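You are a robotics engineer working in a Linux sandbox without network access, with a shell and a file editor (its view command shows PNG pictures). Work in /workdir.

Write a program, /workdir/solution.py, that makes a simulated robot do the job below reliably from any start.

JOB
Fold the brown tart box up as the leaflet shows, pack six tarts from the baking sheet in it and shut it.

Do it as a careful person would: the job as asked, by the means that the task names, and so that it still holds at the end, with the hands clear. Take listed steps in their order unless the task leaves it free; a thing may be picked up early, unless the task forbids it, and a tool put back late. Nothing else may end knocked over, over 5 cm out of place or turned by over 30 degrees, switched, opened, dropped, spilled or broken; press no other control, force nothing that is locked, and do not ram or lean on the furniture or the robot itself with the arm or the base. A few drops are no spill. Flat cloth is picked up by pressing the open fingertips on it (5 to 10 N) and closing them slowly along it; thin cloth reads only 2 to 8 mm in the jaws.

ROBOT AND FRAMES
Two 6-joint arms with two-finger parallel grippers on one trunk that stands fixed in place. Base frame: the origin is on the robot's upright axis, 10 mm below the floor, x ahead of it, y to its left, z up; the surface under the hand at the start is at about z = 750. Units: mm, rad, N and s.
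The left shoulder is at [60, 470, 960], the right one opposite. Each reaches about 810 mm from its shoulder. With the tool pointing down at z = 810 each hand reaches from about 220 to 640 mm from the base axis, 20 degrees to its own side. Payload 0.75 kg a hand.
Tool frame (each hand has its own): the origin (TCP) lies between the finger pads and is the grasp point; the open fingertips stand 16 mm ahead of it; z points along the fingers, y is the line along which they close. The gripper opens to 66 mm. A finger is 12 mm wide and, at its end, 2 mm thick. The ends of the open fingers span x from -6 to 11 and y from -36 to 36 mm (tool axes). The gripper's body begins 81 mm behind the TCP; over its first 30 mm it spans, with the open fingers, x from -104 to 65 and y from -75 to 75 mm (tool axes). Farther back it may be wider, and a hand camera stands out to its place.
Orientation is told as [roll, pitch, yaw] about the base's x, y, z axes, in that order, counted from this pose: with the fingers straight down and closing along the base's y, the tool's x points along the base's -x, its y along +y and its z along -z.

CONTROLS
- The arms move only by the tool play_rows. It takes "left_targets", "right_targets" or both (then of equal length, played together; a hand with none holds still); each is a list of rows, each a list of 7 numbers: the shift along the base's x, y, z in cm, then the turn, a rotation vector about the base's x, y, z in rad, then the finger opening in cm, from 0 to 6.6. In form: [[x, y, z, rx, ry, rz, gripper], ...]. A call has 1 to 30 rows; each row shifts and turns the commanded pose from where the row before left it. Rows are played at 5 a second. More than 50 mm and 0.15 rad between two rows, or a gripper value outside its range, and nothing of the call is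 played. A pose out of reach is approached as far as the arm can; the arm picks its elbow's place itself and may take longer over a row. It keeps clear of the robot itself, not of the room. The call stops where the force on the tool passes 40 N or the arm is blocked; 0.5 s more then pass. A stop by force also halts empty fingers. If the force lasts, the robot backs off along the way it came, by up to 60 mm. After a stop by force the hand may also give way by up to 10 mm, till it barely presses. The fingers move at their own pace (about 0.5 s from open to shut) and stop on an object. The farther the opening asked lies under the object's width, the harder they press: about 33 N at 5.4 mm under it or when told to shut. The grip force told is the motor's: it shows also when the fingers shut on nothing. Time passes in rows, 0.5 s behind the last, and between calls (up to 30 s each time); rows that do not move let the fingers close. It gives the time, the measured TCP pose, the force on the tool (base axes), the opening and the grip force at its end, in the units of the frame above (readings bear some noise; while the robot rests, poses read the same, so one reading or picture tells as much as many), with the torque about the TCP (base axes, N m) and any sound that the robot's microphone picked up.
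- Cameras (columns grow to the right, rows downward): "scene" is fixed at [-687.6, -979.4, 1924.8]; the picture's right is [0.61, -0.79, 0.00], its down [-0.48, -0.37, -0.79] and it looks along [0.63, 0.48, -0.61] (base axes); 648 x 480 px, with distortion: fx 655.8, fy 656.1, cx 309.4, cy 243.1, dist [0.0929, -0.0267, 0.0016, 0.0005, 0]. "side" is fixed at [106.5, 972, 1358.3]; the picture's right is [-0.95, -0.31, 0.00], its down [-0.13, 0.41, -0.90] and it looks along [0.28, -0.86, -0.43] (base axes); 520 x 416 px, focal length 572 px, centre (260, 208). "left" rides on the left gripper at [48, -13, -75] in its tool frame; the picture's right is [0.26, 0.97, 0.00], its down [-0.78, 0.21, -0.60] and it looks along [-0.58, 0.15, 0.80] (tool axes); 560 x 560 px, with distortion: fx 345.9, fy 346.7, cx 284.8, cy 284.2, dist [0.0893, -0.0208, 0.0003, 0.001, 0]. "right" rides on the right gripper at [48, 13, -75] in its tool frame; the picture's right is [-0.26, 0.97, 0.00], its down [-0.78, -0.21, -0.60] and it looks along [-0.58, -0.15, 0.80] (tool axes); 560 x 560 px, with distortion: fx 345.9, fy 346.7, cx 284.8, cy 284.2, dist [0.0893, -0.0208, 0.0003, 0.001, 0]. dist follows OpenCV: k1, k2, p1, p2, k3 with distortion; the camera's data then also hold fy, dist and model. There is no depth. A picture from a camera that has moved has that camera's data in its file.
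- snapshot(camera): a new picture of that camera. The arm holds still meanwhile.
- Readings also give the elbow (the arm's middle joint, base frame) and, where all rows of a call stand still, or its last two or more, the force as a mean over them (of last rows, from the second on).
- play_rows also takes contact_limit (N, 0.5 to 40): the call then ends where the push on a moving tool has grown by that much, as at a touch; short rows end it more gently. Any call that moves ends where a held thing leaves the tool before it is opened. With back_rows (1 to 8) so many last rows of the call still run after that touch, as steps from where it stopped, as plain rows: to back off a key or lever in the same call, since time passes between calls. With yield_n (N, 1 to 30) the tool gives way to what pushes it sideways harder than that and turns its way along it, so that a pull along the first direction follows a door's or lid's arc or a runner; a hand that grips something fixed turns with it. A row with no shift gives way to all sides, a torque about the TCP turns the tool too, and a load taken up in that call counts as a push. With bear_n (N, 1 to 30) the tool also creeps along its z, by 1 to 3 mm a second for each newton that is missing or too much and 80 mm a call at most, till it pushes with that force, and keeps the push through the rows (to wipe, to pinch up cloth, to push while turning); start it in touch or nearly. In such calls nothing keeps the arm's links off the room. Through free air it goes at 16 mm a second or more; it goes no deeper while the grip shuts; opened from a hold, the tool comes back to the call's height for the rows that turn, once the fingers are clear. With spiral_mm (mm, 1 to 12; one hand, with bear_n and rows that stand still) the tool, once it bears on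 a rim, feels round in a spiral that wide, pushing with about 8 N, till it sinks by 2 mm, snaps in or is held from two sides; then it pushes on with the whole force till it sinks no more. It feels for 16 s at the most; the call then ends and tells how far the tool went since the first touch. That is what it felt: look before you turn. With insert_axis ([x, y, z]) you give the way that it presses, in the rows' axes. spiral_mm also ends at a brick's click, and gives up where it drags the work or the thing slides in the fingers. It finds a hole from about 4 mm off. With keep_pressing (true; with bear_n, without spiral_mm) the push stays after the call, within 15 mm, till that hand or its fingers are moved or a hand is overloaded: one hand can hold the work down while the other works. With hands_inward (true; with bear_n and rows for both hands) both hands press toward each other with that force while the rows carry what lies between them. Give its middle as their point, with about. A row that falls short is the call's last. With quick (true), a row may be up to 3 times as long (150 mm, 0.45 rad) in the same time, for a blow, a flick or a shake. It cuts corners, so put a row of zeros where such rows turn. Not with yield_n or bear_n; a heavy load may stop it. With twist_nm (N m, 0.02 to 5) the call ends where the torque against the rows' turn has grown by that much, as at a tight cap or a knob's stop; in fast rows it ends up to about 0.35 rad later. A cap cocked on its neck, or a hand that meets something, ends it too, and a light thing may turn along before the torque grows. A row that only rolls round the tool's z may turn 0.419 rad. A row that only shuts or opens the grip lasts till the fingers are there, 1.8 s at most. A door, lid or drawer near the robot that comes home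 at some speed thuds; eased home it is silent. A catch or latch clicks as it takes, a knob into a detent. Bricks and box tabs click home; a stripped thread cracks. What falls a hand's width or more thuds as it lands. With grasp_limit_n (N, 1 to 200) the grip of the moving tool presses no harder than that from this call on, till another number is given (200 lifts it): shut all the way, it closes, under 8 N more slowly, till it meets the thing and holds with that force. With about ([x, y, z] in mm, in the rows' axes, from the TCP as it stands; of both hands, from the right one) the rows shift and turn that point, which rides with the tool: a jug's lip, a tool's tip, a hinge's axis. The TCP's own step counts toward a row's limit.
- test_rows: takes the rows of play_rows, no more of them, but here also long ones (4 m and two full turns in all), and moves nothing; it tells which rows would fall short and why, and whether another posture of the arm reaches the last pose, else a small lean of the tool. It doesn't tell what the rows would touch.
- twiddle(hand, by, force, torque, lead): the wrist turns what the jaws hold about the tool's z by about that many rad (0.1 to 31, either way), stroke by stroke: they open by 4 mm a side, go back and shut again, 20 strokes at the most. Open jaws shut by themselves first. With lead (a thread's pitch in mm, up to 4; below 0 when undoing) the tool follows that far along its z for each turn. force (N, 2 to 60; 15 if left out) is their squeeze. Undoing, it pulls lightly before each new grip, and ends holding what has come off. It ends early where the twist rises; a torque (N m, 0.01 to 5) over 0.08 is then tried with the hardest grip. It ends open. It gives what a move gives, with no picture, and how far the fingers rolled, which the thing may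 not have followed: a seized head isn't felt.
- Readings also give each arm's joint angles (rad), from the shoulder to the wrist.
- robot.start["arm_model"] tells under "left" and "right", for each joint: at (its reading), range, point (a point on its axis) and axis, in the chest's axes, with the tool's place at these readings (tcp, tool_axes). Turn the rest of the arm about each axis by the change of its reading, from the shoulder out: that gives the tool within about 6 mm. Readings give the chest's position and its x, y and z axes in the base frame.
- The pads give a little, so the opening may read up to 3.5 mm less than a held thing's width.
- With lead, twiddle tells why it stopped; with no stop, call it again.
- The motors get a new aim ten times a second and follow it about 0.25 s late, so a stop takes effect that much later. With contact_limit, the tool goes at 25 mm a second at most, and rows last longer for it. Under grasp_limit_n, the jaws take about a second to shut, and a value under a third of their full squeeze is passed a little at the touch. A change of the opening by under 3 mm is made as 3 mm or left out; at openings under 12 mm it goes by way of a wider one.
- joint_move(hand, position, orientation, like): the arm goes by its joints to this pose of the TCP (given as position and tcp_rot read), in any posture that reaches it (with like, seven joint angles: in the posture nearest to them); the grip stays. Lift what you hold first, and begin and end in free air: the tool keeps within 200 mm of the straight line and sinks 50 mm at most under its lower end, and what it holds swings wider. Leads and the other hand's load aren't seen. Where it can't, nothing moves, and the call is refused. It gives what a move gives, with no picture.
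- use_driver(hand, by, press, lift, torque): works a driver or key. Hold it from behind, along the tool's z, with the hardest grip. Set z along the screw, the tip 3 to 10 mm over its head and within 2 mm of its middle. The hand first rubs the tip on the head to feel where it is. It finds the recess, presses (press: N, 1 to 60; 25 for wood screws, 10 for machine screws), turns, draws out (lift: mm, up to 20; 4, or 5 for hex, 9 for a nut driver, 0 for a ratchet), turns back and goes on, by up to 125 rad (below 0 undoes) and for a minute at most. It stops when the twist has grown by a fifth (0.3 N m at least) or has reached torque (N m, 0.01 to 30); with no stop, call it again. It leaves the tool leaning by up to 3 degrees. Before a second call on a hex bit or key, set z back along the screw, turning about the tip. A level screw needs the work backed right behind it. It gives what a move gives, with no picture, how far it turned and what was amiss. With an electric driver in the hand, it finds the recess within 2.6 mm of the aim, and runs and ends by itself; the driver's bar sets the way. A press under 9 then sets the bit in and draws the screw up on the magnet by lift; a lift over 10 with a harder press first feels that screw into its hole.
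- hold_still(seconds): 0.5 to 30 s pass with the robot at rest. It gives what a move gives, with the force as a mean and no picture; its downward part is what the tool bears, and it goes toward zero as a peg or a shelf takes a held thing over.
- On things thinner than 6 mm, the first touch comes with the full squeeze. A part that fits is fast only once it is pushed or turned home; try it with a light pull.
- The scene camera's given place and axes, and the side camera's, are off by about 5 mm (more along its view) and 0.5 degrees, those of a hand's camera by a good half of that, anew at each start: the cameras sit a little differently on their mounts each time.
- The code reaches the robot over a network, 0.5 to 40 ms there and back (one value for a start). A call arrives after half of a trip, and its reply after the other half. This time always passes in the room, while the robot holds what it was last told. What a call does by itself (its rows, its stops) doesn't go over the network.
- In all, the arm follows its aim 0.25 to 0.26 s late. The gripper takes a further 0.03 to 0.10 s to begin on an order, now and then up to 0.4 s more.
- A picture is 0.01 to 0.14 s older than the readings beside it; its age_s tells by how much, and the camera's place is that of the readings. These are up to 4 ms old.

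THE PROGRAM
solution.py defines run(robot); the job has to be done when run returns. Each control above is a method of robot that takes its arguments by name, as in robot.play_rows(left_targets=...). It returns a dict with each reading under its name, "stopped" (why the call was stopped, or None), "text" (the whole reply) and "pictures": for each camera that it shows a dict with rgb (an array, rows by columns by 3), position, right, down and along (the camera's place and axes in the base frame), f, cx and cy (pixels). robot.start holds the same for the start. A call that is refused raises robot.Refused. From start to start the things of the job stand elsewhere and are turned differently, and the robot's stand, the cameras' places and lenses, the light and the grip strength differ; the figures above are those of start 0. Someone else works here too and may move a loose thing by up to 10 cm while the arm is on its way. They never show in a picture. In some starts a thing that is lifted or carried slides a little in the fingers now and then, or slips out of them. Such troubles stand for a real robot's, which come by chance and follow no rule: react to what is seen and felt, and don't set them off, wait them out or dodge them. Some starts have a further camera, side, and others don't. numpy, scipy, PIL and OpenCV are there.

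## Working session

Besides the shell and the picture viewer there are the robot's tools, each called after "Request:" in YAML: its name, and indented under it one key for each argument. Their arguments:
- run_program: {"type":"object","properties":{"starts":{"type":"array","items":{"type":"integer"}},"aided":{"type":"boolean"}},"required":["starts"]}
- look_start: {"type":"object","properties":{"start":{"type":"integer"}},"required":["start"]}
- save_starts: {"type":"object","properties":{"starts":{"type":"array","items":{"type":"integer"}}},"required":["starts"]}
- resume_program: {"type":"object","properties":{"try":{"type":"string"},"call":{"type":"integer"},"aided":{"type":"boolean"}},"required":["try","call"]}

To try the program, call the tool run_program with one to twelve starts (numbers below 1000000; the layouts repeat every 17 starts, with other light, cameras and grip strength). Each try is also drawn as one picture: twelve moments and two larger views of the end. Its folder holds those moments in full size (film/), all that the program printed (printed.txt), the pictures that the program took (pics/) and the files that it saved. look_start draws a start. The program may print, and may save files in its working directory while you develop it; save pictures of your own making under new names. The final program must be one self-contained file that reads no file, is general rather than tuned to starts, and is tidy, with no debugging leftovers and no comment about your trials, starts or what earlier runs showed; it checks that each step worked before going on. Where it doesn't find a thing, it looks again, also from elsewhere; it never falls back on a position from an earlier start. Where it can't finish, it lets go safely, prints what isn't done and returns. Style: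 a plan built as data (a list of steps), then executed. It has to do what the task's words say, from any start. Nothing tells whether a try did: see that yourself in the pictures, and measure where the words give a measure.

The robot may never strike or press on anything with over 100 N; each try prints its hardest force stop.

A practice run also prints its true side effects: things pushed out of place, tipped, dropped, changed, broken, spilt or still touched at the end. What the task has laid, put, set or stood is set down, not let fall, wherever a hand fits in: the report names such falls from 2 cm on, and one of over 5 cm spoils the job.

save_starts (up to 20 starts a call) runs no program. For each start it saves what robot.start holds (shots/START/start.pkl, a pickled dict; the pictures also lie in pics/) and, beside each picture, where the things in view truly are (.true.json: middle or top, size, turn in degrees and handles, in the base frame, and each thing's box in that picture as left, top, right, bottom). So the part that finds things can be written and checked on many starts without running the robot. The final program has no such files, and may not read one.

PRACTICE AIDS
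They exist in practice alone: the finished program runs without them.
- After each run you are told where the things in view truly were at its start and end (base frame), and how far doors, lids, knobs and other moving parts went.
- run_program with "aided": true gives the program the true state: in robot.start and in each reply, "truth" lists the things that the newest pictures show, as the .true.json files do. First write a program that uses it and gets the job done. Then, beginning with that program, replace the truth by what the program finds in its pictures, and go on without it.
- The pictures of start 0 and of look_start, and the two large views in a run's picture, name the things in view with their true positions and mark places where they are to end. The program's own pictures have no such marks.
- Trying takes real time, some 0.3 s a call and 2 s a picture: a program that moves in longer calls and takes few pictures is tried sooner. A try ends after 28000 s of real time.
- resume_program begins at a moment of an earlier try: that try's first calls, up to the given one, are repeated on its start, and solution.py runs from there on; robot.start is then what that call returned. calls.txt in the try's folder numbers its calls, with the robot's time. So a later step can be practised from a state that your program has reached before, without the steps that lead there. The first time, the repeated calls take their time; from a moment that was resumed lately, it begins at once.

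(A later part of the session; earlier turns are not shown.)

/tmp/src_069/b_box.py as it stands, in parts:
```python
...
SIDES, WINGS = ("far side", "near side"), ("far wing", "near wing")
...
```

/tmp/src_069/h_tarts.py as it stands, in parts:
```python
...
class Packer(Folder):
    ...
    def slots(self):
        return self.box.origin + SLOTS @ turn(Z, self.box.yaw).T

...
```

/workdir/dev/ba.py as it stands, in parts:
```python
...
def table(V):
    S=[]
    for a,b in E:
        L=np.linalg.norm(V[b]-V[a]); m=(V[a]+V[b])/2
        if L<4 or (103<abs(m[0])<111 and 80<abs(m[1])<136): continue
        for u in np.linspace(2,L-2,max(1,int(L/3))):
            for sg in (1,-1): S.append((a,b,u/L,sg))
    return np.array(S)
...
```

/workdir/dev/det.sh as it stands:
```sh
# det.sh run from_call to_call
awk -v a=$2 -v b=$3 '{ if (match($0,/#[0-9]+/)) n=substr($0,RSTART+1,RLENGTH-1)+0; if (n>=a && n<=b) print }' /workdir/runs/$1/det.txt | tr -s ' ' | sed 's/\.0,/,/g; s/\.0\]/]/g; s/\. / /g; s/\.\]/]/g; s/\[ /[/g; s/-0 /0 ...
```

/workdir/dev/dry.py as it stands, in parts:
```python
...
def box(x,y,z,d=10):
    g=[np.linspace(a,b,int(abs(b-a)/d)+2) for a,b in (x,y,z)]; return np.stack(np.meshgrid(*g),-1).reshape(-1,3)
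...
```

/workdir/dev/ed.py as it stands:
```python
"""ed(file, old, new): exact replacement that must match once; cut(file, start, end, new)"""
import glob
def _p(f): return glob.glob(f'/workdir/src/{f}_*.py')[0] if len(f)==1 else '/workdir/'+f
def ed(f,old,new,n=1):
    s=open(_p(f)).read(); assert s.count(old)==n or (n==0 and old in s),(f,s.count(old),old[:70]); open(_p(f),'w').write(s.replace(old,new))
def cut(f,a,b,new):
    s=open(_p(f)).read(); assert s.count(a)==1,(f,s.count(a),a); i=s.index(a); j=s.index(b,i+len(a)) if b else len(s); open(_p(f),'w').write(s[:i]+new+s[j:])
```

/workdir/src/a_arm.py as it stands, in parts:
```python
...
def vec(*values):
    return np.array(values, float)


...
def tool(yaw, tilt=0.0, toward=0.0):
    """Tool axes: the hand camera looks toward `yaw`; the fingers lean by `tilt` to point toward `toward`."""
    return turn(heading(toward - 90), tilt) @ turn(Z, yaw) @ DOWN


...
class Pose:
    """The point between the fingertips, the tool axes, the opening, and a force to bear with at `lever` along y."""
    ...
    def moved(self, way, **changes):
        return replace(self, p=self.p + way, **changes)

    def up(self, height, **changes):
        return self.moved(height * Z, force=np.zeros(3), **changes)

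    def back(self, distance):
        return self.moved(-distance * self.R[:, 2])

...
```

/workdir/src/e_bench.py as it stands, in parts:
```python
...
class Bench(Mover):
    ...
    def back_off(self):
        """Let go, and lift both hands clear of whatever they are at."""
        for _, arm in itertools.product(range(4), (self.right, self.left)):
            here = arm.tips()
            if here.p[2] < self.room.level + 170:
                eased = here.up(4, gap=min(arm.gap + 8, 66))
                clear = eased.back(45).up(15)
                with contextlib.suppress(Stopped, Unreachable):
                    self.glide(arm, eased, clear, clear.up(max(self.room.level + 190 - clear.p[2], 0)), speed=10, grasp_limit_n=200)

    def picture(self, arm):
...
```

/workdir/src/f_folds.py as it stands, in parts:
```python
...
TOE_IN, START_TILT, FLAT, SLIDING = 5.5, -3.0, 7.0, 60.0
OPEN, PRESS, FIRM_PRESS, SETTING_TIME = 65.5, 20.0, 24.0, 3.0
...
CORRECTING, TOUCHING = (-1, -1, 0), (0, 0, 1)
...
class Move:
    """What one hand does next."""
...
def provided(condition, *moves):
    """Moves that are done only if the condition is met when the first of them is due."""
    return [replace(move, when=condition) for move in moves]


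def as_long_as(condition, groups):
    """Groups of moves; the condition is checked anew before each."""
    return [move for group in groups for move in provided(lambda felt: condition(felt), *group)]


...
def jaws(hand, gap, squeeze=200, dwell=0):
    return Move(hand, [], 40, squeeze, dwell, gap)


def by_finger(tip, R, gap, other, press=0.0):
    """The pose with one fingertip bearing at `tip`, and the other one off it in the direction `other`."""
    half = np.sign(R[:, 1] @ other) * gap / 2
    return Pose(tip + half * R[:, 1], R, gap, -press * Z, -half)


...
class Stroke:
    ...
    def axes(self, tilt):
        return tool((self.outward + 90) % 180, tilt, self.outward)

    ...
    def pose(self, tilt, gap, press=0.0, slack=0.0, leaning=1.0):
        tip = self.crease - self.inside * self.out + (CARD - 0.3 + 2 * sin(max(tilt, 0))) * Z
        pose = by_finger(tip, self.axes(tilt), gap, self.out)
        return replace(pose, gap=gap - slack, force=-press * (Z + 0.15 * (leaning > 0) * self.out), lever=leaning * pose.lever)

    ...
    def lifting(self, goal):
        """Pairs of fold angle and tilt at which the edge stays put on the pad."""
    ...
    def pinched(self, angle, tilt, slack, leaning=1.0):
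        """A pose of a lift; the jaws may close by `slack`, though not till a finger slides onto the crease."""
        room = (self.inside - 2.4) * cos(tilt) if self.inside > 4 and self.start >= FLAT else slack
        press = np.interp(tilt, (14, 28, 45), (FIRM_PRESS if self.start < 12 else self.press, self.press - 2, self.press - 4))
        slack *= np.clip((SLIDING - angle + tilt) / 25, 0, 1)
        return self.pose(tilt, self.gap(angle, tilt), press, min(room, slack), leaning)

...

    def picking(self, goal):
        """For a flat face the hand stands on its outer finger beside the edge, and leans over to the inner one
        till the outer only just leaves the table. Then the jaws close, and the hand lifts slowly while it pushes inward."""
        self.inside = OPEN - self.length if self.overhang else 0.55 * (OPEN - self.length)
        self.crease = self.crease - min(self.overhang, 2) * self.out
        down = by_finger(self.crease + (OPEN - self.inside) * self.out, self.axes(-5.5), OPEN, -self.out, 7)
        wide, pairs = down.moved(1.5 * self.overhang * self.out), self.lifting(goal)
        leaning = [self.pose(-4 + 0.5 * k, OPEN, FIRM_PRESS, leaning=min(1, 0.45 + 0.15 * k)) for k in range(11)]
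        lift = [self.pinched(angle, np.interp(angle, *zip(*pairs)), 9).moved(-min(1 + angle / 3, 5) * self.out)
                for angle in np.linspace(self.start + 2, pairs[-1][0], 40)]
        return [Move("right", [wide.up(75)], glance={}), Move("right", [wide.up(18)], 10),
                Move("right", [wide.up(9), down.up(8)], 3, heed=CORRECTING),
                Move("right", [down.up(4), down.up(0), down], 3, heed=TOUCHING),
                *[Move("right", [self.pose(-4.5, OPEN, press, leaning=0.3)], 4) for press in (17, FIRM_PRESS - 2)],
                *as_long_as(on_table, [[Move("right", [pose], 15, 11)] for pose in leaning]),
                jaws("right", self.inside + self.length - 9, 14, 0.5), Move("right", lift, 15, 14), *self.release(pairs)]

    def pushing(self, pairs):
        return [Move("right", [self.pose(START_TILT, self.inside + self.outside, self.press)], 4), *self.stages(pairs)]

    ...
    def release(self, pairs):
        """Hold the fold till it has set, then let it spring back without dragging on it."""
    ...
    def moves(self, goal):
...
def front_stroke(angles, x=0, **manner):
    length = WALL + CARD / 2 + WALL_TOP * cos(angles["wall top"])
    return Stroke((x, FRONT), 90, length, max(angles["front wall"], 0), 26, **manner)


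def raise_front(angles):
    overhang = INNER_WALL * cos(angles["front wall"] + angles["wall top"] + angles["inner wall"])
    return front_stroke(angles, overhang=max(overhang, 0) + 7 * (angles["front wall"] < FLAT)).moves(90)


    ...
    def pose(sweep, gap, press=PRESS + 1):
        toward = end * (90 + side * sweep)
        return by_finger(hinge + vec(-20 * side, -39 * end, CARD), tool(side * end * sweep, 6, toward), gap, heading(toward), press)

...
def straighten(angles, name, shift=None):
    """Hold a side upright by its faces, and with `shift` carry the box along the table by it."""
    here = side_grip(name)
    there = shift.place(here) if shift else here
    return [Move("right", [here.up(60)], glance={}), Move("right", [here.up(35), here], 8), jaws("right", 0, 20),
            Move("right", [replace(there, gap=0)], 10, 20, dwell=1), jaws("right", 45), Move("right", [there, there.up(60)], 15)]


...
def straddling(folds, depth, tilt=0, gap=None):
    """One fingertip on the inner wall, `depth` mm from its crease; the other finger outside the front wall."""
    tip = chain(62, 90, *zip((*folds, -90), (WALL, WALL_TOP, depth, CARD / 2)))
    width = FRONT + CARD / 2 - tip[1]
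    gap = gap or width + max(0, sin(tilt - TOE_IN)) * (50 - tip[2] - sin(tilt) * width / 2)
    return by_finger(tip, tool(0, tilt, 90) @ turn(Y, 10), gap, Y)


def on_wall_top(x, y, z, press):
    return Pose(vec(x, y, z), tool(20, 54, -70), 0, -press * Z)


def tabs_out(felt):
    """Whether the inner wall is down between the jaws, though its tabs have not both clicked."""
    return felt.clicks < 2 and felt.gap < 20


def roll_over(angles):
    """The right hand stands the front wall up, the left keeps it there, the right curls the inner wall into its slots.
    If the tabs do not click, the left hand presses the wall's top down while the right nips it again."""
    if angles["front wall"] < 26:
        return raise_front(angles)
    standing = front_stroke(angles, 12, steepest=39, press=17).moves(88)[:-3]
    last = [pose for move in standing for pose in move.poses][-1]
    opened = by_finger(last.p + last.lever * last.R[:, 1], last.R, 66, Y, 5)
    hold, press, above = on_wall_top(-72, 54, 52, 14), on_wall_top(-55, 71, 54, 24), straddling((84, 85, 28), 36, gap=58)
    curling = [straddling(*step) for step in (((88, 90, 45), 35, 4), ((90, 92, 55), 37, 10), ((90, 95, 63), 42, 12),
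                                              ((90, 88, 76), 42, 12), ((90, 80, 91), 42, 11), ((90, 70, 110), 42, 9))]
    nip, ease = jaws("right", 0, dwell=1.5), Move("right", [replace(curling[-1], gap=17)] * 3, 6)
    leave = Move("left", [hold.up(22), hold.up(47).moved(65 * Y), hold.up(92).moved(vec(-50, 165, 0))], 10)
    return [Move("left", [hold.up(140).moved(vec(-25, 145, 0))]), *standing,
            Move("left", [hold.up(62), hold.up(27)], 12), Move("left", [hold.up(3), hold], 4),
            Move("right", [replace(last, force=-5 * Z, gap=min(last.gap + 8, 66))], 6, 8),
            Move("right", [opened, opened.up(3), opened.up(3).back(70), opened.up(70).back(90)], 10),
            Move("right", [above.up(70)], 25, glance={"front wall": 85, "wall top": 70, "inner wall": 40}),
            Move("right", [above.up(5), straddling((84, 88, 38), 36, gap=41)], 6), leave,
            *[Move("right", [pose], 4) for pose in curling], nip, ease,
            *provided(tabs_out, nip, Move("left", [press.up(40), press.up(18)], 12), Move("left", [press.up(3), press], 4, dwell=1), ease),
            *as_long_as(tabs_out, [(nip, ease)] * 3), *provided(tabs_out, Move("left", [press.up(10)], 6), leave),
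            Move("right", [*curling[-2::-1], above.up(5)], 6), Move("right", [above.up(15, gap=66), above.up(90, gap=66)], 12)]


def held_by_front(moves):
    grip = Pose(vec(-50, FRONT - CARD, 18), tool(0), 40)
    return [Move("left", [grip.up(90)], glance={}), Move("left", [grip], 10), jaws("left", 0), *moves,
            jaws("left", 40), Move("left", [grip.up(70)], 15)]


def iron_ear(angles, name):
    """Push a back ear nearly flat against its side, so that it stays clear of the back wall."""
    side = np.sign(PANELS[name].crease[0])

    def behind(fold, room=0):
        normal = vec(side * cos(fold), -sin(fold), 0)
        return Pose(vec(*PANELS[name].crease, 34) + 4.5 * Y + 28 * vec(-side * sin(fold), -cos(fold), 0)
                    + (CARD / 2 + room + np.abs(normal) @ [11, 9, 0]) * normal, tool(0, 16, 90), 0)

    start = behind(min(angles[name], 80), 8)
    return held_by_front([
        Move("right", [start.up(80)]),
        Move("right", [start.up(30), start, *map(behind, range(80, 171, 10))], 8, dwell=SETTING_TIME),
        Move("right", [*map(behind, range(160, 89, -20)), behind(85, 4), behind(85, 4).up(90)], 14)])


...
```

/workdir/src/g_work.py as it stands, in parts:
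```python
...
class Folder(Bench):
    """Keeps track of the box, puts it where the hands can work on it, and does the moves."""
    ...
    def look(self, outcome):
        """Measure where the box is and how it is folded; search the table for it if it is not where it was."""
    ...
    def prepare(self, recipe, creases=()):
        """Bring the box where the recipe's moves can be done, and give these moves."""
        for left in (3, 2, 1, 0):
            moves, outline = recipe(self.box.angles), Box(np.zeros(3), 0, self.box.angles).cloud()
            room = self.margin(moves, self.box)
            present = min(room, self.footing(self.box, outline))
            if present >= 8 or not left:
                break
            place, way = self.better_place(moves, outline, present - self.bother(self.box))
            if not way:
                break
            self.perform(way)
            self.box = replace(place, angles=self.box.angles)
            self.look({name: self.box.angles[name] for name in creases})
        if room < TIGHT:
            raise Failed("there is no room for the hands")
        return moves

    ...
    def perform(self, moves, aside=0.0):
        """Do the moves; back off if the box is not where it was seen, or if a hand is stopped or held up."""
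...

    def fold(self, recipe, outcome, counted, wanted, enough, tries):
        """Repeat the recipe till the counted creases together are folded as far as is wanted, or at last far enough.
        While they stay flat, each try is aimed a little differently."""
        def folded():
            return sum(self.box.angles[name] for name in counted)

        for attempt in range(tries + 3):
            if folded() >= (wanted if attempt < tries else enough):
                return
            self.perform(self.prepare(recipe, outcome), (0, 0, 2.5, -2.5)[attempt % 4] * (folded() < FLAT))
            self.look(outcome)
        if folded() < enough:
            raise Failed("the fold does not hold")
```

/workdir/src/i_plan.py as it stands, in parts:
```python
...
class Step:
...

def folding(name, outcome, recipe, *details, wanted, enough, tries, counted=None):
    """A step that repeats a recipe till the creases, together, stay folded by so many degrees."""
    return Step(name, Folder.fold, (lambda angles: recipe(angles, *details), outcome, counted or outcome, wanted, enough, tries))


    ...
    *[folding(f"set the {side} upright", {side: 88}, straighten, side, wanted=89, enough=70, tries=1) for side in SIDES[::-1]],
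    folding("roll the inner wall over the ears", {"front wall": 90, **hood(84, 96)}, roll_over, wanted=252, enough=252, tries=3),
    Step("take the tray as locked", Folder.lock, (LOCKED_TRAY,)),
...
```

View /tmp/m.jpg

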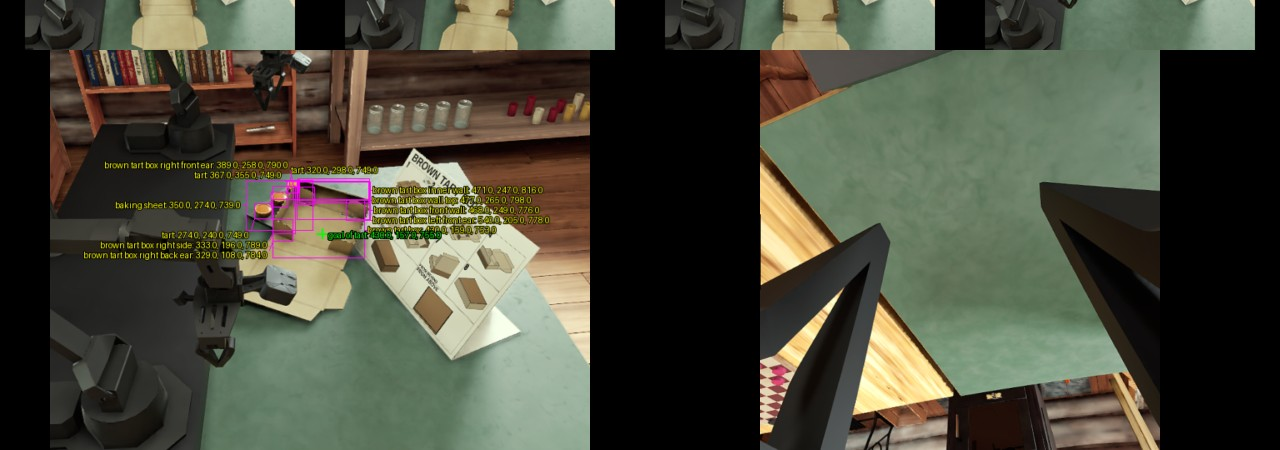

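```bash
cd /workdir && cp -r src /tmp/src_080 && cd dev && cat > /tmp/p1.py <<'EOF'
from ed import *
cut('f','    def picking(self, goal):','    def pushing(self',
'''    def picking(self, goal):
        """For a flat face the hand stands on its outer finger beside the edge, and leans over to the inner one
        till the outer only just leaves the table. Then the jaws close, and the hand lifts bit by bit while the edge holds."""
        self.inside = OPEN - self.length - (0 if self.overhang else 3.5)
        self.crease = self.crease - min(self.overhang, 2) * self.out
        down = by_finger(self.crease + (OPEN - self.inside) * self.out, self.axes(-5.5), OPEN, -self.out, 7)
        wide, pairs, shut = down.moved(1.5 * self.overhang * self.out), self.lifting(goal), OPEN - 17
        leaning = [self.pose(-4 + 0.5 * k, OPEN, FIRM_PRESS, leaning=min(1, 0.45 + 0.15 * k)) for k in range(11)]
        lift = [replace(self.pinched(angle, np.interp(angle, *zip(*pairs)), 9), gap=shut)
                for angle in np.r_[7:12:2, 12:22:0.5, 22:34, 34:pairs[-1][0]:3]]
        return [Move("right", [wide.up(75)], glance={}), Move("right", [wide.up(18)], 10),
                Move("right", [wide.up(9), down.up(8)], 3, heed=CORRECTING),
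                Move("right", [down.up(4), down.up(0), down], 3, heed=TOUCHING),
                *[Move("right", [self.pose(-4.5, OPEN, press, leaning=0.3)], 4) for press in (17, FIRM_PRESS - 2)],
                *as_long_as(on_table, [[Move("right", [pose], 15, 11)] for pose in leaning]), jaws("right", shut, 18, 0.5),
                *as_long_as(lambda felt: felt.gap > shut + 3, [[Move("right", [pose], 15, 18)] for pose in lift]),
                *self.release(pairs)]

''')
cut('f','def on_wall_top(','def tabs_out',
'''def on_wall_top(x, y, z, press):
    """The shut fingers bear on the card with their sides, which do not catch on it."""
    return Pose(vec(x, y, z), tool(-70, 54, -70), 0, -press * Z)


''')
cut('f','def roll_over(angles):','def iron_ear',
'''def roll_over(angles):
    """The right hand stands the front wall up, the left keeps it there, the right curls the inner wall into its slots.
    If the tabs do not click, the left hand presses the wall's top down while the right nips it again."""
    lower_side = min(SIDES, key=angles.get)
    if angles["front wall"] < 26:
        return raise_front(angles)
    if angles[lower_side] < 76:
        return straighten(angles, lower_side)
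    hold, press, above = on_wall_top(-71, 52, 55, 14), on_wall_top(-54, 69, 57, 24), straddling((84, 85, 28), 36, gap=58)
    curling = [straddling(*step) for step in (((88, 90, 45), 35, 4), ((90, 92, 55), 37, 10), ((90, 95, 63), 42, 12),
                                              ((90, 88, 76), 42, 12), ((90, 80, 91), 42, 11), ((90, 70, 110), 42, 9))]
    nip, ease = jaws("right", 0, dwell=1.5), Move("right", [replace(curling[-1], gap=17)] * 3, 6)
    leave = Move("left", [hold.up(22), hold.up(47).moved(65 * Y), hold.up(92).moved(vec(-50, 165, 0))], 10)
    if angles["front wall"] > 80:
        rolling = [Move("right", [curling[-1].up(90, gap=40)], glance={}), Move("right", [curling[-1].up(0, gap=40)], 6)]
    else:
        standing = front_stroke(angles, 12, steepest=39, press=17).moves(88)[:-3]
        last = [pose for move in standing for pose in move.poses][-1]
        free = by_finger(last.p + last.lever * last.R[:, 1], last.R, 66, Y).up(6)
        rolling = [*standing, Move("left", [hold.up(62), hold.up(27)], 12), Move("left", [hold.up(3), hold], 4),
                   Move("right", [free.up(-5), free], 3), Move("right", [free.back(70).moved(-8 * Y), free.up(64).back(90)], 10),
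                   Move("right", [above.up(70)], 25, glance={"front wall": 85, "wall top": 70, "inner wall": 40}),
                   Move("right", [above.up(5), straddling((84, 88, 38), 36, gap=41)], 6), leave,
                   *[Move("right", [pose], 4) for pose in curling]]
    return [Move("left", [hold.up(140).moved(vec(-25, 145, 0))]), *rolling, nip, ease,
            *provided(tabs_out, nip, Move("left", [press.up(40), press.up(18)], 12), Move("left", [press.up(3), press], 4, dwell=1), ease),
            *as_long_as(tabs_out, [(nip, ease)] * 3), *provided(tabs_out, Move("left", [press.up(10)], 6), leave),
            Move("right", [*curling[-2::-1], above.up(5)], 6), Move("right", [above.up(15, gap=66), above.up(90, gap=66)], 12)]


def held_by_front(moves):
    hold = on_wall_top(-40, 72, 59, 17)
    return [Move("left", [hold.up(60, gap=66)], glance={}), Move("left", [hold.up(25), hold.up(3), hold], 5), *moves,
            Move("left", [hold.up(5), hold.up(60)], 10)]


''')
ed('g','''            if present >= 8 or not left:''','''            if present >= (8 if left == 3 else 2) or not left:''')
cut('g','    def fold(self, recipe','        if folded() < enough:',
'''    def fold(self, recipe, outcome, counted, wanted, enough, tries, clicks):
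        """Repeat the recipe till the counted creases together are folded as far as is wanted and have clicked,
        or at last are folded far enough. While they stay flat, each try is aimed a little differently."""
        def folded():
            return sum(self.box.angles[name] for name in counted)

        heard = 0
        for attempt in range(tries + 3):
            if folded() >= wanted and heard >= clicks or attempt >= tries and folded() >= enough:
                return
            self.perform(self.prepare(recipe, outcome), (0, 0, 2.5, -2.5)[attempt % 4] * (folded() < FLAT))
            heard = self.clicks + heard * (folded() >= wanted)
            self.look(outcome)
''')
ed('i','''wanted, enough, tries, counted=None):''','''wanted, enough, tries, counted=None, clicks=0):''')
ed('i','''    return Step(name, Folder.fold, (lambda angles: recipe(angles, *details), outcome, counted or outcome, wanted, enough, tries))''',
'''    return Step(name, Folder.fold,
                (lambda angles: recipe(angles, *details), outcome, counted or outcome, wanted, enough, tries, clicks))''')
ed('i','''roll_over, wanted=252, enough=252, tries=3),''','''roll_over, wanted=82, enough=82, tries=4,
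            counted=("front wall",), clicks=2),''')
ed('e','''clear.up(max(self.room.level + 190 - clear.p[2], 0)), speed=10, grasp_limit_n=200)''','''clear.up(max(self.room.level + 190 - clear.p[2], 0)),
                               speed=10, grasp_limit_n=200)''')
ed('e','''clear = eased.back(45).up(15)''','''clear = eased.back(45).up(15, gap=max(eased.gap, 40))''')
EOF
python3 /tmp/p1.py 2>&1 || (cp /tmp/p1.py p1.py && python3 p1.py); cd ..; cat src/c_see.py src/d_room.py; cat dev/S.py dev/dry.py | head -120
```

```text
Traceback (most recent call last):
  File "/tmp/p1.py", line 1, in <module>
    from ed import *
ModuleNotFoundError: No module named 'ed'


# ---------------------------------------------------------------- seeing

def finger(gap, side, length=72, step=12):
    """Corners of one finger, a wedge, in tool axes from the point between the fingertips."""
    return np.array([(x * (6 + 0.33 * s), side * (gap / 2 + y), -s) for s in np.arange(0, length + 1, step)
                     for x in (-1, 1) for y in (0.1 * s, 2.5 + 0.38 * s)])


def rim_samples(step=4.0):
    """Points along the faces' outlines: the face's number, the point, the outline's direction there."""
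    samples = []
    for number, panel in enumerate(PANELS.values()):
        for a, b in zip(np.array(panel.outline), np.roll(panel.outline, -1, 0)):
            samples += [(number, *(a + unit(b - a) * d), 0, *unit(b - a), 0)
                        for d in np.arange(2.5, np.linalg.norm(b - a) - 2, step)]
    samples = np.array(samples)
    samples[(samples[:, 2] > 186) & (abs(abs(samples[:, 1]) - TAB_MIDDLE) < TAB_WIDTH / 2), 2] += CARD
    return samples[:, 0].astype(int), samples[:, 1:4], samples[:, 4:]


def hangs_on(name, other):
    return name == other or bool(PANELS[name].parent) and hangs_on(PANELS[name].parent, other)


TAB_MIDDLE, TAB_WIDTH = 58.7, 33.5
RIM_FACE, RIM_POINT, RIM_DIRECTION = rim_samples()
CREASES = list(PANELS)[1:]
MOVED_BY = np.array([[hangs_on(name, crease) for crease in CREASES] for name in PANELS])


@dataclass
class Edges:
    """Outline points in view: their face, whether the picture has an edge there, how many pixels out it lies, and
    how that changes with a shift and a turn of the box and with each crease."""
    face: np.ndarray
    found: np.ndarray
    offset: np.ndarray
    slope: np.ndarray
    trust: np.ndarray
    points: np.ndarray = None  # DEV

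    def weights(self, scale):
        return self.found * self.trust / (1 + (self.offset / scale) ** 2) ** 2

    def agreeing(self, tolerance=1.5):
        return self.found & (np.abs(self.offset) < tolerance)


class View:
    """A picture of a hand camera."""

    def __init__(self, picture, arm):
        self.lens, self.arm = picture, arm
        R = camera_axes(picture) @ arm.mount[1].T
        self.q = arm.joints(picture["position"] - R @ arm.mount[0], R, arm.q)
        self.rgb = cv2.GaussianBlur(np.asarray(picture["rgb"], np.float32), (0, 0), 0.8)
        self.warmth, self.brightness = self.rgb @ np.float32([1, -0.7, -0.3]), self.rgb.mean(2)
        self.hidden = np.zeros(self.warmth.shape, np.float32)
        self.eye, self.axes = arm.mount
        for side in (-1, 1):
            hull = cv2.convexHull(self.project(finger(arm.gap, side) + TCP_TO_TIPS * Z).astype(np.int32))
            cv2.fillConvexPoly(self.hidden, hull, 1)
            cv2.polylines(self.hidden, [hull], True, 1, 40)
        self.eye, self.axes = arm.camera(self.q)

    def project(self, points):
        seen = (points - self.eye) @ self.axes
        x, y = np.clip(np.moveaxis(seen[..., :2], -1, 0) / np.maximum(seen[..., 2], 1), -3, 3)
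        k1, k2, p1, p2, _ = self.lens["dist"]
        r2 = np.minimum(x * x + y * y, 2)
        radial = 1 + k1 * r2 + k2 * r2 ** 2
        return np.stack([self.lens["cx"] + self.lens["f"] * (x * radial + 2 * p1 * x * y + p2 * (r2 + 2 * x * x)),
                         self.lens["cy"] + self.lens["fy"] * (y * radial + p1 * (r2 + 2 * y * y) + 2 * p2 * x * y)], -1)

    def sample(self, points, *images):
        """Whether a grid of points is in view, and what the images hold there."""
        pixels = self.project(points).astype(np.float32)
        hidden, *values = [cv2.remap(image, pixels, None, cv2.INTER_LINEAR, borderValue=1)
                           for image in (self.hidden, *images)]
        share = np.clip((ROBOT_DECK - points[..., 2]) / (self.eye[2] - points[..., 2]), 0, 1)
        past_deck = points[..., 0] + share * np.minimum(self.eye[0] - points[..., 0], 0) > ROBOT_FRONT - 10
        return ((hidden == 0) & past_deck, *values)

    def edges(self, box, reach):
        """Look for the box's outline up to `reach` pixels from where it should be."""
        frames = box.frames()
        R, t = (np.array(part)[RIM_FACE] for part in zip(*frames.values()))
        points, along = (R @ RIM_POINT[..., None])[..., 0] + t, (R @ RIM_DIRECTION[..., None])[..., 0]
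        across = unit(np.cross(along, points - self.eye))
        across *= np.sign((across * np.cross(along, R[:, :, 2])).sum(1))[:, None]
        points += CARD * R[:, :, 2] * ((across * R[:, :, 2]).sum(1) > 0)[:, None]
        behind = np.minimum(*(box.card_behind(self.eye, points + out * across) for out in (2.5, 6)))
        use = (behind > 6) & self.sample(points[None])[0][0]
        use[0] = True
        face, points, across, free = RIM_FACE[use], points[use], across[use], np.isinf(behind[use])
        pixel = 1 / np.maximum(np.linalg.norm(self.project(points + across) - self.project(points), axis=1), 0.1)
        steps = np.arange(-reach - 2, reach + 2.1, 0.5)
        seen, warmth, brightness = self.sample(points[:, None] + (pixel[:, None] * steps)[..., None] * across[:, None],
                                               self.warmth, self.brightness)
        strength = np.where(free[:, None], (warmth[:, :-6] - warmth[:, 6:]) / 10,
                            np.abs(np.log((brightness[:, 1:-5] + 20) / (brightness[:, 5:-1] + 20))) / 0.06)
        steps, strength = steps[4:-4], strength * (seen[:, :-6] & seen[:, 6:])
        peaks = strength[:, 1:-1] * (strength[:, 1:-1] >= np.maximum(1, np.maximum(strength[:, :-2], strength[:, 2:])))
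        best = (peaks * (1 - 0.4 * (steps / reach) ** 2)).argmax(1)
        before, peak, after = np.take_along_axis(strength, best[:, None] + [0, 1, 2], 1).T
        offset = steps[best] + 0.25 * np.clip((after - before) / np.maximum(2 * peak - before - after, 1e-6), -1, 1)
        trust = np.where(free, 1, 0.4) * np.clip(brightness.max(1) / 60, 0, 1) ** 2
        pivots, hinges = box.hinges(frames)
        folding = np.radians((np.cross(hinges, points[:, None] - pivots) * across[:, None]).sum(2)) * MOVED_BY[face]
        slope = np.c_[across, np.radians(np.cross(points - box.origin, across)), folding] / pixel[:, None]
        return Edges(face, peaks.any(1), offset, slope, trust, points)  # DEV
        return Edges(face, peaks.any(1), offset, slope, trust)

    def align(self, box, widest):
        """Move the camera till the box fits the picture."""
        for reach in narrowing(widest):
            edges = self.edges(box, reach)
            step = robust_step([edges], np.arange(6), vec(20, 20, 20, 3, 3, 3), np.zeros(6), reach)
            back = spin(-np.radians(step[3:]))
            self.eye, self.axes = box.origin + back @ (self.eye - box.origin - step[:3]), back @ self.axes
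        return edges


def narrowing(widest):
    return [reach for reach in (40, 30, 20, 12, 7, 4, 3, 3) if reach <= widest]


def robust_step(all_edges, columns, spreads, so_far, reach):
    """The change that lays the outline on the edges found, paying little heed to strays."""
    step = np.zeros(len(columns))
    for scale in np.maximum(reach * vec(2, 1, 0.6, 0.4, 0.3), 1):
        stiffness, pull = np.diag(spreads ** -2.0), -so_far / spreads ** 2
        for edges in all_edges:
            slope = edges.slope[:, columns]
            weighted = slope.T * replace(edges, offset=edges.offset - slope @ step).weights(scale) / scale ** 2
            stiffness, pull = stiffness + weighted @ slope, pull + weighted @ edges.offset
        step = np.linalg.solve(stiffness, pull)
    return step


def fit_box(box, views, spreads, widest, drift=30):
    """Refine the box's place and its folds; `spreads` tells by how many degrees each crease may be off."""
    columns = [0, 1, 5] + [6 + CREASES.index(name) for name in spreads]
    change, fitted = np.zeros(len(columns)), box
    for reach in narrowing(widest):
        change += robust_step([view.edges(fitted, reach) for view in views], columns,
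                              vec(drift, drift, drift / 3, *spreads.values()), change, reach)
        folds = {name: box.angles[name] + by for name, by in zip(spreads, change[3:])}
        fitted = Box(box.origin + vec(*change[:2], 0), box.yaw + change[2], {**box.angles, **folds})
    return fitted


def agreement(box, views, crease=None, tolerance=2.0):
    """How much of the outline, or of the part beyond a crease, the pictures bear out, and how much is in view."""
    good = total = 0
    for view in views:
        edges = view.edges(box, tolerance + 1)
        trust = edges.trust * (MOVED_BY[edges.face, CREASES.index(crease)] if crease else 1)
        good, total = good + trust @ edges.agreeing(tolerance), total + trust.sum()
    return good, total


def merit(box, views, crease=None):
    good, total = agreement(box, views, crease)
    return good - 0.4 * total


def measure_box(box, views, outcome, locked):
    """Fit the box to the pictures; its folds may have got any part of the way to those of the outcome."""
    def refitted(trial, widest):
        return fit_box(trial, views, dict.fromkeys([*trial.bent(locked), *outcome], 5), widest)

    def best(trials):
        return max(trials, key=lambda trial: merit(trial, views))

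    start, end = [box.angles[name] for name in outcome], list(outcome.values())
    count = int(np.abs(np.subtract(end, start)).max(initial=0) / 15 + 1.5)
    box = best(refitted(box.folded(dict(zip(outcome, angles))), 30) for angles in np.linspace(start, end, count))
    for name in CREASES:
        if name not in locked and merit(box, views, name) < -3:
            other = best(box.folded({name: angle}) for angle in range(-45 if name in EARS else 0, 116, 3))
            box = refitted(other, 7) if merit(other, views, name) > 3 else box
    return refitted(box, 4)


def table_grid(level, cell):
    x, y = np.meshgrid(np.arange(-100, 950, cell), np.arange(-950, 700, cell), indexing="ij")
    return np.stack([x, y, np.full(x.shape, level)], -1)


def likely_places(box, view, cell=6, count=5):
    """Places of the box, anywhere on the table, at which its shape matches the warm part of the picture."""
    grid = table_grid(box.origin[2], cell)
    seen, warmth = view.sample(grid, cv2.GaussianBlur(view.warmth, (0, 0), 2))
    seen = seen.astype(np.float32)
    around = cv2.GaussianBlur(warmth * seen, (0, 0), 3) / (cv2.GaussianBlur(seen, (0, 0), 3) + 1e-3)
    contrast, places = np.tanh((warmth - around) / 5) * seen, []
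    for yaw in range(-180, 180, 5):
        shape = np.zeros((141, 141), np.float32)
        for corners in replace(box, yaw=yaw).corners().values():
            shadow = view.eye + (corners - view.eye) * ((box.origin[2] - view.eye[2]) / (corners - view.eye)[:, 2:])
            cv2.fillConvexPoly(shape, np.round((shadow - box.origin)[:, 1::-1] / cell + 70).astype(np.int32), 1)
        match = cv2.filter2D(contrast, -1, shape - cv2.GaussianBlur(shape, (0, 0), 3), borderType=cv2.BORDER_CONSTANT)
        places.append((match.max(), Box(grid[np.unravel_index(match.argmax(), match.shape)], yaw, box.angles)))
    peaks = [place for k, place in enumerate(places) if place[0] >= max(places[k - 1][0], places[k - 71][0])]
    return [place for _, place in sorted(peaks, key=lambda place: -place[0])[:count]]


@dataclass
class Sighting:
    """A camera's place and axes in the frame of the flat blank, and the weight of that finding."""
    view: View
    eye: np.ndarray
    axes: np.ndarray
    weight: np.ndarray

    def misfit(self, errors, origin, yaw):
        eye, axes = self.view.arm.camera(self.view.q, errors)
        R = axes @ self.axes.T
        return self.weight @ np.r_[eye - R @ self.eye - origin, np.degrees(rotation_vector(R @ turn(Z, -yaw)))]


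def looseness(slope):
    """The covariance of the box's shift and turn that these outline points leave, if each is a pixel off."""
    return np.linalg.inv(slope[:, :6].T @ slope[:, :6] + 1e-4 * np.eye(6))


def sight_blank(view, box, reach=40):
    """The sighting that the picture gives, or None if the blank's outline does not fit well."""
    view.eye, view.axes = view.arm.camera(view.q)
    edges = view.align(box, reach)
    good = edges.agreeing(1)
    if good.sum() < max(55, 0.55 * len(good)):
        return None
    covariance = looseness(edges.slope[good]) + np.diag([0.5] * 3 + [0.06] * 3) ** 2
    return Sighting(view, box.local(view.eye), turn(Z, -box.yaw) @ view.axes,
                    np.linalg.inv(np.linalg.cholesky(covariance)))


def calibrate(arms, box, sightings):
    """Fit both arms' errors and the blank's place to the sightings; give the blank and each sighting's misfit."""
    spreads = np.r_[np.tile([0.015, 0.01, 0.01, 0.05, 0.03, 0.05] + [3] * 6 + [0.005] * 3, 2), 50, 50, 50, 20]

    def unpack(scaled):
        values = scaled * spreads
        return dict(zip(HANDS, (values[:15], values[15:30]))), box.origin + values[30:33], box.yaw + values[33]

    def misfits(scaled):
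        errors, origin, yaw = unpack(scaled)
        return np.array([each.misfit(errors[each.view.arm.name], origin, yaw) for each in sightings])

    guess = np.r_[np.concatenate([arms[name].errors for name in HANDS]), 0, 0, 0, 0] / spreads
    best = least_squares(lambda scaled: np.r_[misfits(scaled).ravel(), scaled], guess, loss="soft_l1", f_scale=2,
                         ftol=1e-4, max_nfev=40).x
    errors, origin, yaw = unpack(best)
    for name in HANDS:
        arms[name].errors[:] = errors[name]
    return Box(origin, yaw), np.linalg.norm(misfits(best), axis=1)


# ---------------------------------------------------------------- the room

CELL = 5.0
LEAFLET_HEIGHT, SHEET_HEIGHT = 290.0, 30.0


def signed_distance(region):
    outside, inside = (cv2.distanceTransform(part.astype(np.uint8), cv2.DIST_L2, 5) for part in (~region, region))
    return CELL * np.clip(outside - inside, -1000, 1000)


def opened(mask, size):
    return cv2.morphologyEx(mask.astype(np.uint8), cv2.MORPH_OPEN, cv2.getStructuringElement(cv2.MORPH_ELLIPSE, (size, size)))


class Room:
    """The table's level, and maps of the distance from the leaflet, the baking sheet and the table's edge."""

    def __init__(self, level):
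        self.level, self.grid = level, table_grid(level, CELL)
        self.from_leaflet = 480 - self.grid[..., 0]
        self.from_sheet = np.full(self.grid.shape[:2], -100.0)
        self.from_edge = self.from_sheet.copy()

    def at(self, distances, points):
        cells = np.clip(np.round((points - self.grid[0, 0])[:, :2] / CELL), 0, np.array(distances.shape) - 1)
        return distances[tuple(cells.astype(int).T)]

    def clearance(self, points, over_sheet=SHEET_HEIGHT):
        height = points[:, 2] - self.level
        return min(np.maximum(self.at(self.from_leaflet, points) + 0.25 * height, height - LEAFLET_HEIGHT).min(),
                   np.maximum(self.at(self.from_sheet, points), height - over_sheet).min())

    def covered(self, outlines):
        mask = np.zeros(self.grid.shape[:2], np.uint8)
        for corners in outlines:
            cv2.fillConvexPoly(mask, np.round((corners - self.grid[0, 0])[:, 1::-1] / CELL).astype(np.int32), 1)
        return mask > 0

    def bare(self, views, from_blank):
        """Where one of a camera's pictures shows the colour that the table has round the blank."""
        tints = []
        for view in views:
            red, green, _ = cv2.split(cv2.GaussianBlur(view.rgb, (0, 0), 1))
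            seen, tint = view.sample(self.grid, (green - red) / (green + red + 40))
            tints.append(np.where(seen & (unit(view.eye - self.grid)[..., 2] > 0.4), tint, np.nan))
        tints = np.array(tints)
        card, table = np.nanmedian(tints[:, from_blank < -10]), np.nanmedian(tints[:, abs(from_blank - 20) < 10])
        return ((tints - card) / (table - card) > 0.72).any(0)

    def chart(self, views, box):
        """Map the table, and what stands on it: the baking sheet is the small thing nearest to the box's front."""
        from_blank = signed_distance(self.covered(box.corners().values()))
        bare = np.any([self.bare([view for view in views if view.arm.name == name], from_blank) for name in HANDS], 0)
        _, parts = cv2.connectedComponents(opened(bare | (from_blank < 12), 5))
        free = parts == np.median(parts[from_blank < 0])
        table = self.covered([self.grid[free][cv2.convexHull(np.argwhere(free).astype(np.int32), returnPoints=False)[:, 0]]])
        count, things = cv2.connectedComponents(opened(table & ~free, 9))
        things = [(signed_distance(things == number) < 16) & table & ~free for number in range(1, count)]
        front = box.origin + 300 * heading(box.yaw + 90)
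        small = [thing for thing in things if 20000 < thing.sum() * CELL ** 2 < 65000]
        if not small:
            raise Failed("the baking sheet is not to be seen")
        sheet = min(small, key=lambda thing: np.linalg.norm(self.grid[thing].mean(0) - front))
        self.from_sheet, self.from_edge = signed_distance(sheet), -signed_distance(table)
        self.from_leaflet = signed_distance(np.any([thing for thing in things if thing.sum() * CELL ** 2 > 20000], 0) & ~sheet)
"""loads src/*.py into this module for offline tests"""
import sys,glob,time; sys.path.insert(0,'/workdir/dev')
for _f in sorted(glob.glob('/workdir/src/[a-y]_*.py')): exec(compile(open(_f).read(),_f,'exec'))
from lp import *
np.set_printoptions(precision=2,suppress=True,linewidth=200)
def short(n):
    if not n.startswith('brown'): return n
    return n[15:].replace('left','far').replace('right','near').replace('lid ','') or 'floor'
def abbr(k): return {'front wall':'c1','wall top':'c2','inner wall':'c3','back wall':'c4'}.get(k) or (''.join(w[0] for w in k.split()).upper() if ' ' in k else k)
def true_box(T,z):
    b=T['floor']; box=Box(vec(*b['centre'][:2],z),b['yaw']%360-180)
    for k in PANELS: box.angles[k]=T.get(k,{}).get('now',0.0)
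    return box
def draw(v,box,reach=2.5):
    im=np.ascontiguousarray(v.lens['rgb']).copy(); im[v.hidden>0]=im[v.hidden>0]*.7+(0,0,70)
    for c in box.corners().values():
        P=np.concatenate([np.linspace(a,b,8) for a,b in zip(c,np.roll(c,-1,0))]); cv2.polylines(im,[(v.project(P)*16).astype(np.int32)],True,(255,0,255),1,cv2.LINE_AA,4)
    return im
def views_of(d,upto=None):
    L=readlog(d); st=L[0][2]; arms={h:Arm(h) for h in HANDS}; V=[]; T={}
    for h,a in arms.items(): a.read(st); a.find_mount(st['pictures'][h])
    for i,(n,kw,o) in enumerate(L[:upto]):
        for t in o.get('truth',[]): T[short(t['name'])]=t
        if n!='snapshot':
            for a in arms.values(): a.read(o)
        elif i>4 and kw['camera'] in HANDS: a=arms[kw['camera']]; v=View(pic(o['pictures'][a.name]),a); v.i=i; v.T=dict(T); v.truth=o.get('truth',[]); V.append(v)
    return arms,V
def surveyed(d):
    """arms, views, box of a run's survey (cached calibration)"""
    arms,V=views_of(d,75); V=V[:27]; f=f'/tmp/cal_{d}.pkl'
    try: E,o,y=pickle.load(open(f,'rb')); box=Box(o,y)
    except Exception:
        T=V[0].T; box=true_box(T,T['floor']['foot_top_z'][0]); S_=[]
        for v in V:
            if g:=sight_blank(v,box): S_.append(g); box,m=calibrate(arms,box,S_)
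        for r in (12,4): box,m=calibrate(arms,box,[g for v in V if (g:=sight_blank(v,box,r))])
        E={h:a.errors for h,a in arms.items()}; pickle.dump((E,box.origin,box.yaw),open(f,'wb'))
    for h in HANDS: arms[h].errors[:]=E[h]
    for v in V: v.eye,v.axes=v.arm.camera(v.q)
    return arms,V,box
SURVEYS=['057_start6']+[f'058_start{s}' for s in (2,4,8,9,10,13,15,16)]
def dbg(*a): print(*a)
class FakeRobot:
    def __init__(s,d): s.start={'text':'',**readlog(d)[0][2]}; s.n=0; s.truth={}
    def snapshot(s,camera): return {'pictures':{camera:pic(s.start['pictures'][camera])}}
    def joint_move(s,**k): return s.start
def offline(d,k=None,cls=None):
    m=(cls or Packer)(FakeRobot(d))
    if k is None:
        arms,V,m.box=surveyed(d); m.room=Room(m.box.origin[2]); _,m.room.from_leaflet,m.room.from_sheet,m.room.from_edge=pickle.load(open(f'/tmp/room_{d}.pkl','rb'))
        for h in HANDS: m.arms[h].errors[:]=arms[h].errors
    else:
        S=pickle.load(open(f'/workdir/runs/{d}/state{k}.pkl','rb')); m.S=S
        m.box=Box(*S['box']); m.room=Room(S['room']['level']); vars(m.room).update({a:np.float32(b) if a[:4]=='from' else b for a,b in S['room'].items()})
        for h,a in m.arms.items(): a.errors[:],a.lag,a.lag_covariance=S['arms'][h]
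    for a in m.arms.values(): a.q=a.solve(Pose(vec(300,-400*a.side,m.room.level+260),tool(20*a.side),66),USUAL_POSTURE)
    return m
"""dry run of solution.py on an ideal robot with the truth of a saved start: catches reach errors and near hands"""
import sys,pickle,os,runpy,numpy as np
sys.path.insert(0,'/workdir/dev')
from cam import truth
from scipy.spatial.transform import Rotation as Rot
from scipy.spatial import cKDTree
R0=np.diag([-1.,1,-1])
def box(x,y,z,d=10):
    g=[np.linspace(a,b,int(abs(b-a)/d)+2) for a,b in (x,y,z)]; return np.stack(np.meshgrid(*g),-1).reshape(-1,3)
BODY=np.r_[box((-30,30),(-75,75),(-135,-81)),box((-106,-30),(-22,22),(-135,-88)),box((30,65),(-25,25),(-95,-68)),box((-30,30),(-32,32),(-230,-135))]
def TR(n):
    if len(sys.argv)<3: return truth(n)
    from cam import readlog
    T={}
    for _,_,o in readlog(sys.argv[2])[:int(sys.argv[3])+1 if len(sys.argv)>3 else None]:
        for t in o.get('truth',[]): T[t['name']]=t
    if 'BOX' in os.environ: b=T['brown tart box']; x,y,w=map(float,os.environ['BOX'].split(',')); b['centre']=[x,y,742]; b['yaw']=180+w
    return list(T.values())
class Fake:
    class Refused(Exception): pass
    def __init__(s,n):
        s.start=pickle.load(open(f'/workdir/shots/{n}/start.pkl','rb')); s.start["truth"]=TR(n); s.n=0; s.t=0; s.slab=s.sing=1e9
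        s.p={h:[np.array(s.start[h+'_position']),Rot.from_euler('xyz',s.start[h+'_tcp_rot']).as_matrix()@R0,66] for h in ('left','right')}
        s.q={h:np.array(s.start[h+'_joint angles'])[[0,1,3,4,5,6]] for h in s.p}
    def out(s):
        o=dict(s.start); o['text']=''; o['stopped']=None; s.n+=1; o['clock']=s.t
        for h,(p,R,g) in s.p.items():
            o[h+'_position']=list(p); o[h+'_tcp_rot']=list(Rot.from_matrix(R@R0).as_euler('xyz')); o[h+'_finger_gap']=g; o[h+'_joint angles']=list(np.insert(s.q[h],2,0))
        return o
    def step(s):
        P=[]
        for h,(p,R,g) in s.p.items():
            s.q[h]=M['Arm'](h).joints(p,R,s.q[h]); P.append(p+BODY@R.T); s.slab=min(s.slab,np.maximum(P[-1][:,0]-165,P[-1][:,2]-842).min()); s.sing=min(s.sing,abs(s.q[h][4]))
        d,i=cKDTree(P[0]).query(P[1]); s.where=(BODY[i[d.argmin()]],BODY[d.argmin()]); return d.min()
    def play_rows(s,**k):
        d=s.slab=s.sing=1e9
        for i in range(len(k.get('left_targets') or k['right_targets'])):
            for h in s.p:
                if h+'_targets' in k:
                    r=np.array(k[h+'_targets'][i]); a=s.p[h]; a[0]=a[0]+10*r[:3]; a[1]=Rot.from_rotvec(r[3:6]).as_matrix()@a[1]; a[2]=10*r[6]
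                    assert 0<=r[6]<=6.6,r
            d=min(d,s.step()); s.t+=.2
        s.t+=.5
        if d<25: print('call',s.n+1,'hands',round(d),'mm apart',s.where)
        if s.slab<0 or s.sing<.15: print('call',s.n+1,'slab',round(s.slab),'pitch',round(s.sing,2))
        return s.out()
    def joint_move(s,hand,position,orientation,**k):
        s.p[hand][:2]=np.array(position),Rot.from_euler('xyz',orientation).as_matrix()@R0; s.step(); return s.out()
    def snapshot(s,**k): return s.out()
    def hold_still(s,**k): return s.out()
os.makedirs('/tmp/dry',exist_ok=True); os.chdir('/tmp/dry'); open('printed.txt','w')
M=runpy.run_path('/workdir/solution.py'); f=Fake(int(sys.argv[1])); M['run'](f); print('ok',f.n,'calls',round(f.t),'s')
```

```bash
cd /workdir/dev && rm -f p1.py && python3 - <<'EOF'
from ed import *
ed('f','''                   Move("right", [free.up(-5), free], 3), Move("right", [free.back(70).moved(-8 * Y), free.up(64).back(90)], 10),
''','''                   Move("right", [replace(last, force=-4 * Z), free.up(-5), free], 3),
                   Move("right", [free.back(70).moved(-8 * Y), free.up(64).back(90)], 10),
''')
EOF
cd ..; grep -c 'lower_side' src/f_folds.py; a=$(grep -E '^-- 22' runs/071_start33/dbg.txt | sed 's/.*#\([0-9]*\).*/\1/'); sh dev/det.sh 071_start33 $a $((a+70)) | head -40
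```

```text
3
#1126 look [369 -112] -1 557/685 off [-3 1] 0 c2=90(74) c3=90(105) c4=26(26)
-- 22 pack six tarts #1126 t=2069
 place -1000 -> -997 [369.4 -111.7] -1 False
 place -1000 -> 5 [340 -90] 0 True
 #1127 r0 [104 -2 84] e [-2 -2 0] z [83.4 84 ] F [2 1 3] g 45/45 0 
 glance [0.9 1 ] 0.2 45/53 off [-2 2] 0
 #1130 r1 [106 -2 22] e [0 -2 -2] z [21.5 22.2] F [1 1 2] g 45/45 0 
 #1131 r2 [105 -2 20] e [-1 -2 -4] z [19.5 19.5] F [-5 -4 3] g 2/0 20 box=(371,-113,-1)
 #1132 r3 [78 19 21] e [2 -4 -2] z [21 21] F [11 11 -4] g 2/0 20 c4=25 box=(345,-94,1)
 #1134 r4 [78 20 21] e [1 -3 -2] z [20.9 21.7] F [11 11 -4] g 45/45 0 
 #1135 r5 [77 22 83] e [1 -1 -1] z [82.2 83 ] F [2 2 -4] g 45/45 0 
#1141 look [342 -92] 1 594/693 off [-3 2] 0 c2=90(74) c3=90(105)
 place 2 -> 6 [340 -90] 1 True
 #1142 r0 [105 -2 80] e [-1 -2 -3] z [80.1 80.5] F [-7 -5 1] g 45/45 0 
 glance [1 0.4] 0.1 32/52 off [-2 2] -0
 #1145 r1 [106 -2 22] e [0 -2 -2] z [21.6 22.1] F [-2 -2 3] g 45/45 0 
 #1146 r2 [105 -3 20] e [-1 -3 -4] z [20 20] F [4 3 6] g 2/0 20 box=(344,-94,1)
 #1147 r3 [105 -3 20] e [1 -5 -4] z [20 20] F [-1 -2 6] g 2/0 21 
 #1149 r4 [105 -3 20] e [1 -5 -4] z [19.7 20.2] F [0 2 0] g 45/45 0 
 #1150 r5 [105 0 82] e [1 -2 -1] z [81.7 82.5] F [2 2 -5] g 45/45 0 
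#1156 look [342 -92] 1 605/710 off [-2 2] 0 c2=90(74) c3=90(105)
 place 2 -> 6 [340 -90] 1 True
 #1157 r0 [106 -3 80] e [0 -3 -4] z [79.7 80.2] F [2 1 3] g 45/45 0 
 glance [0.8 -0.8] 0.1 28/50 off [-2 1] -0
 #1160 r1 [106 -1 23] e [0 -1 0] z [23 23.7] F [1 1 3] g 45/45 0 
 #1161 r2 [106 -3 22] e [0 -3 -2] z [21.9 21.9] F [-1 -1 2] g 2/0 22 
 #1162 r3 [106 -2 22] e [1 -4 -1] z [22 22.1] F [-6 -8 2] g 2/0 22 box=(343,-94,1)
 #1164 r4 [104 0 22] e [0 -2 -2] z [21.4 22.1] F [-5 -5 2] g 45/45 0 
 #1165 r5 [105 0 82] e [1 -2 -2] z [81.2 81.8] F [1 1 -5] g 45/45 0 
#1171 look [341 -92] 1 592/701 off [-2 2] 0 c2=90(74) c3=90(105)
 glance [-0.6 -1.7] 0.2 239/270 off [-3 0] 0
#1180 tarts 0
 in | 14 | true 
 loose 6 27 26 24 23 23 9
 grips [473 146] 1 [-60, -50, 36]
 !! tart: Stopped('the tart is not where it was')
 glance [-0.2 0.1] 0.0 245/273 off [-3 0] 0
```

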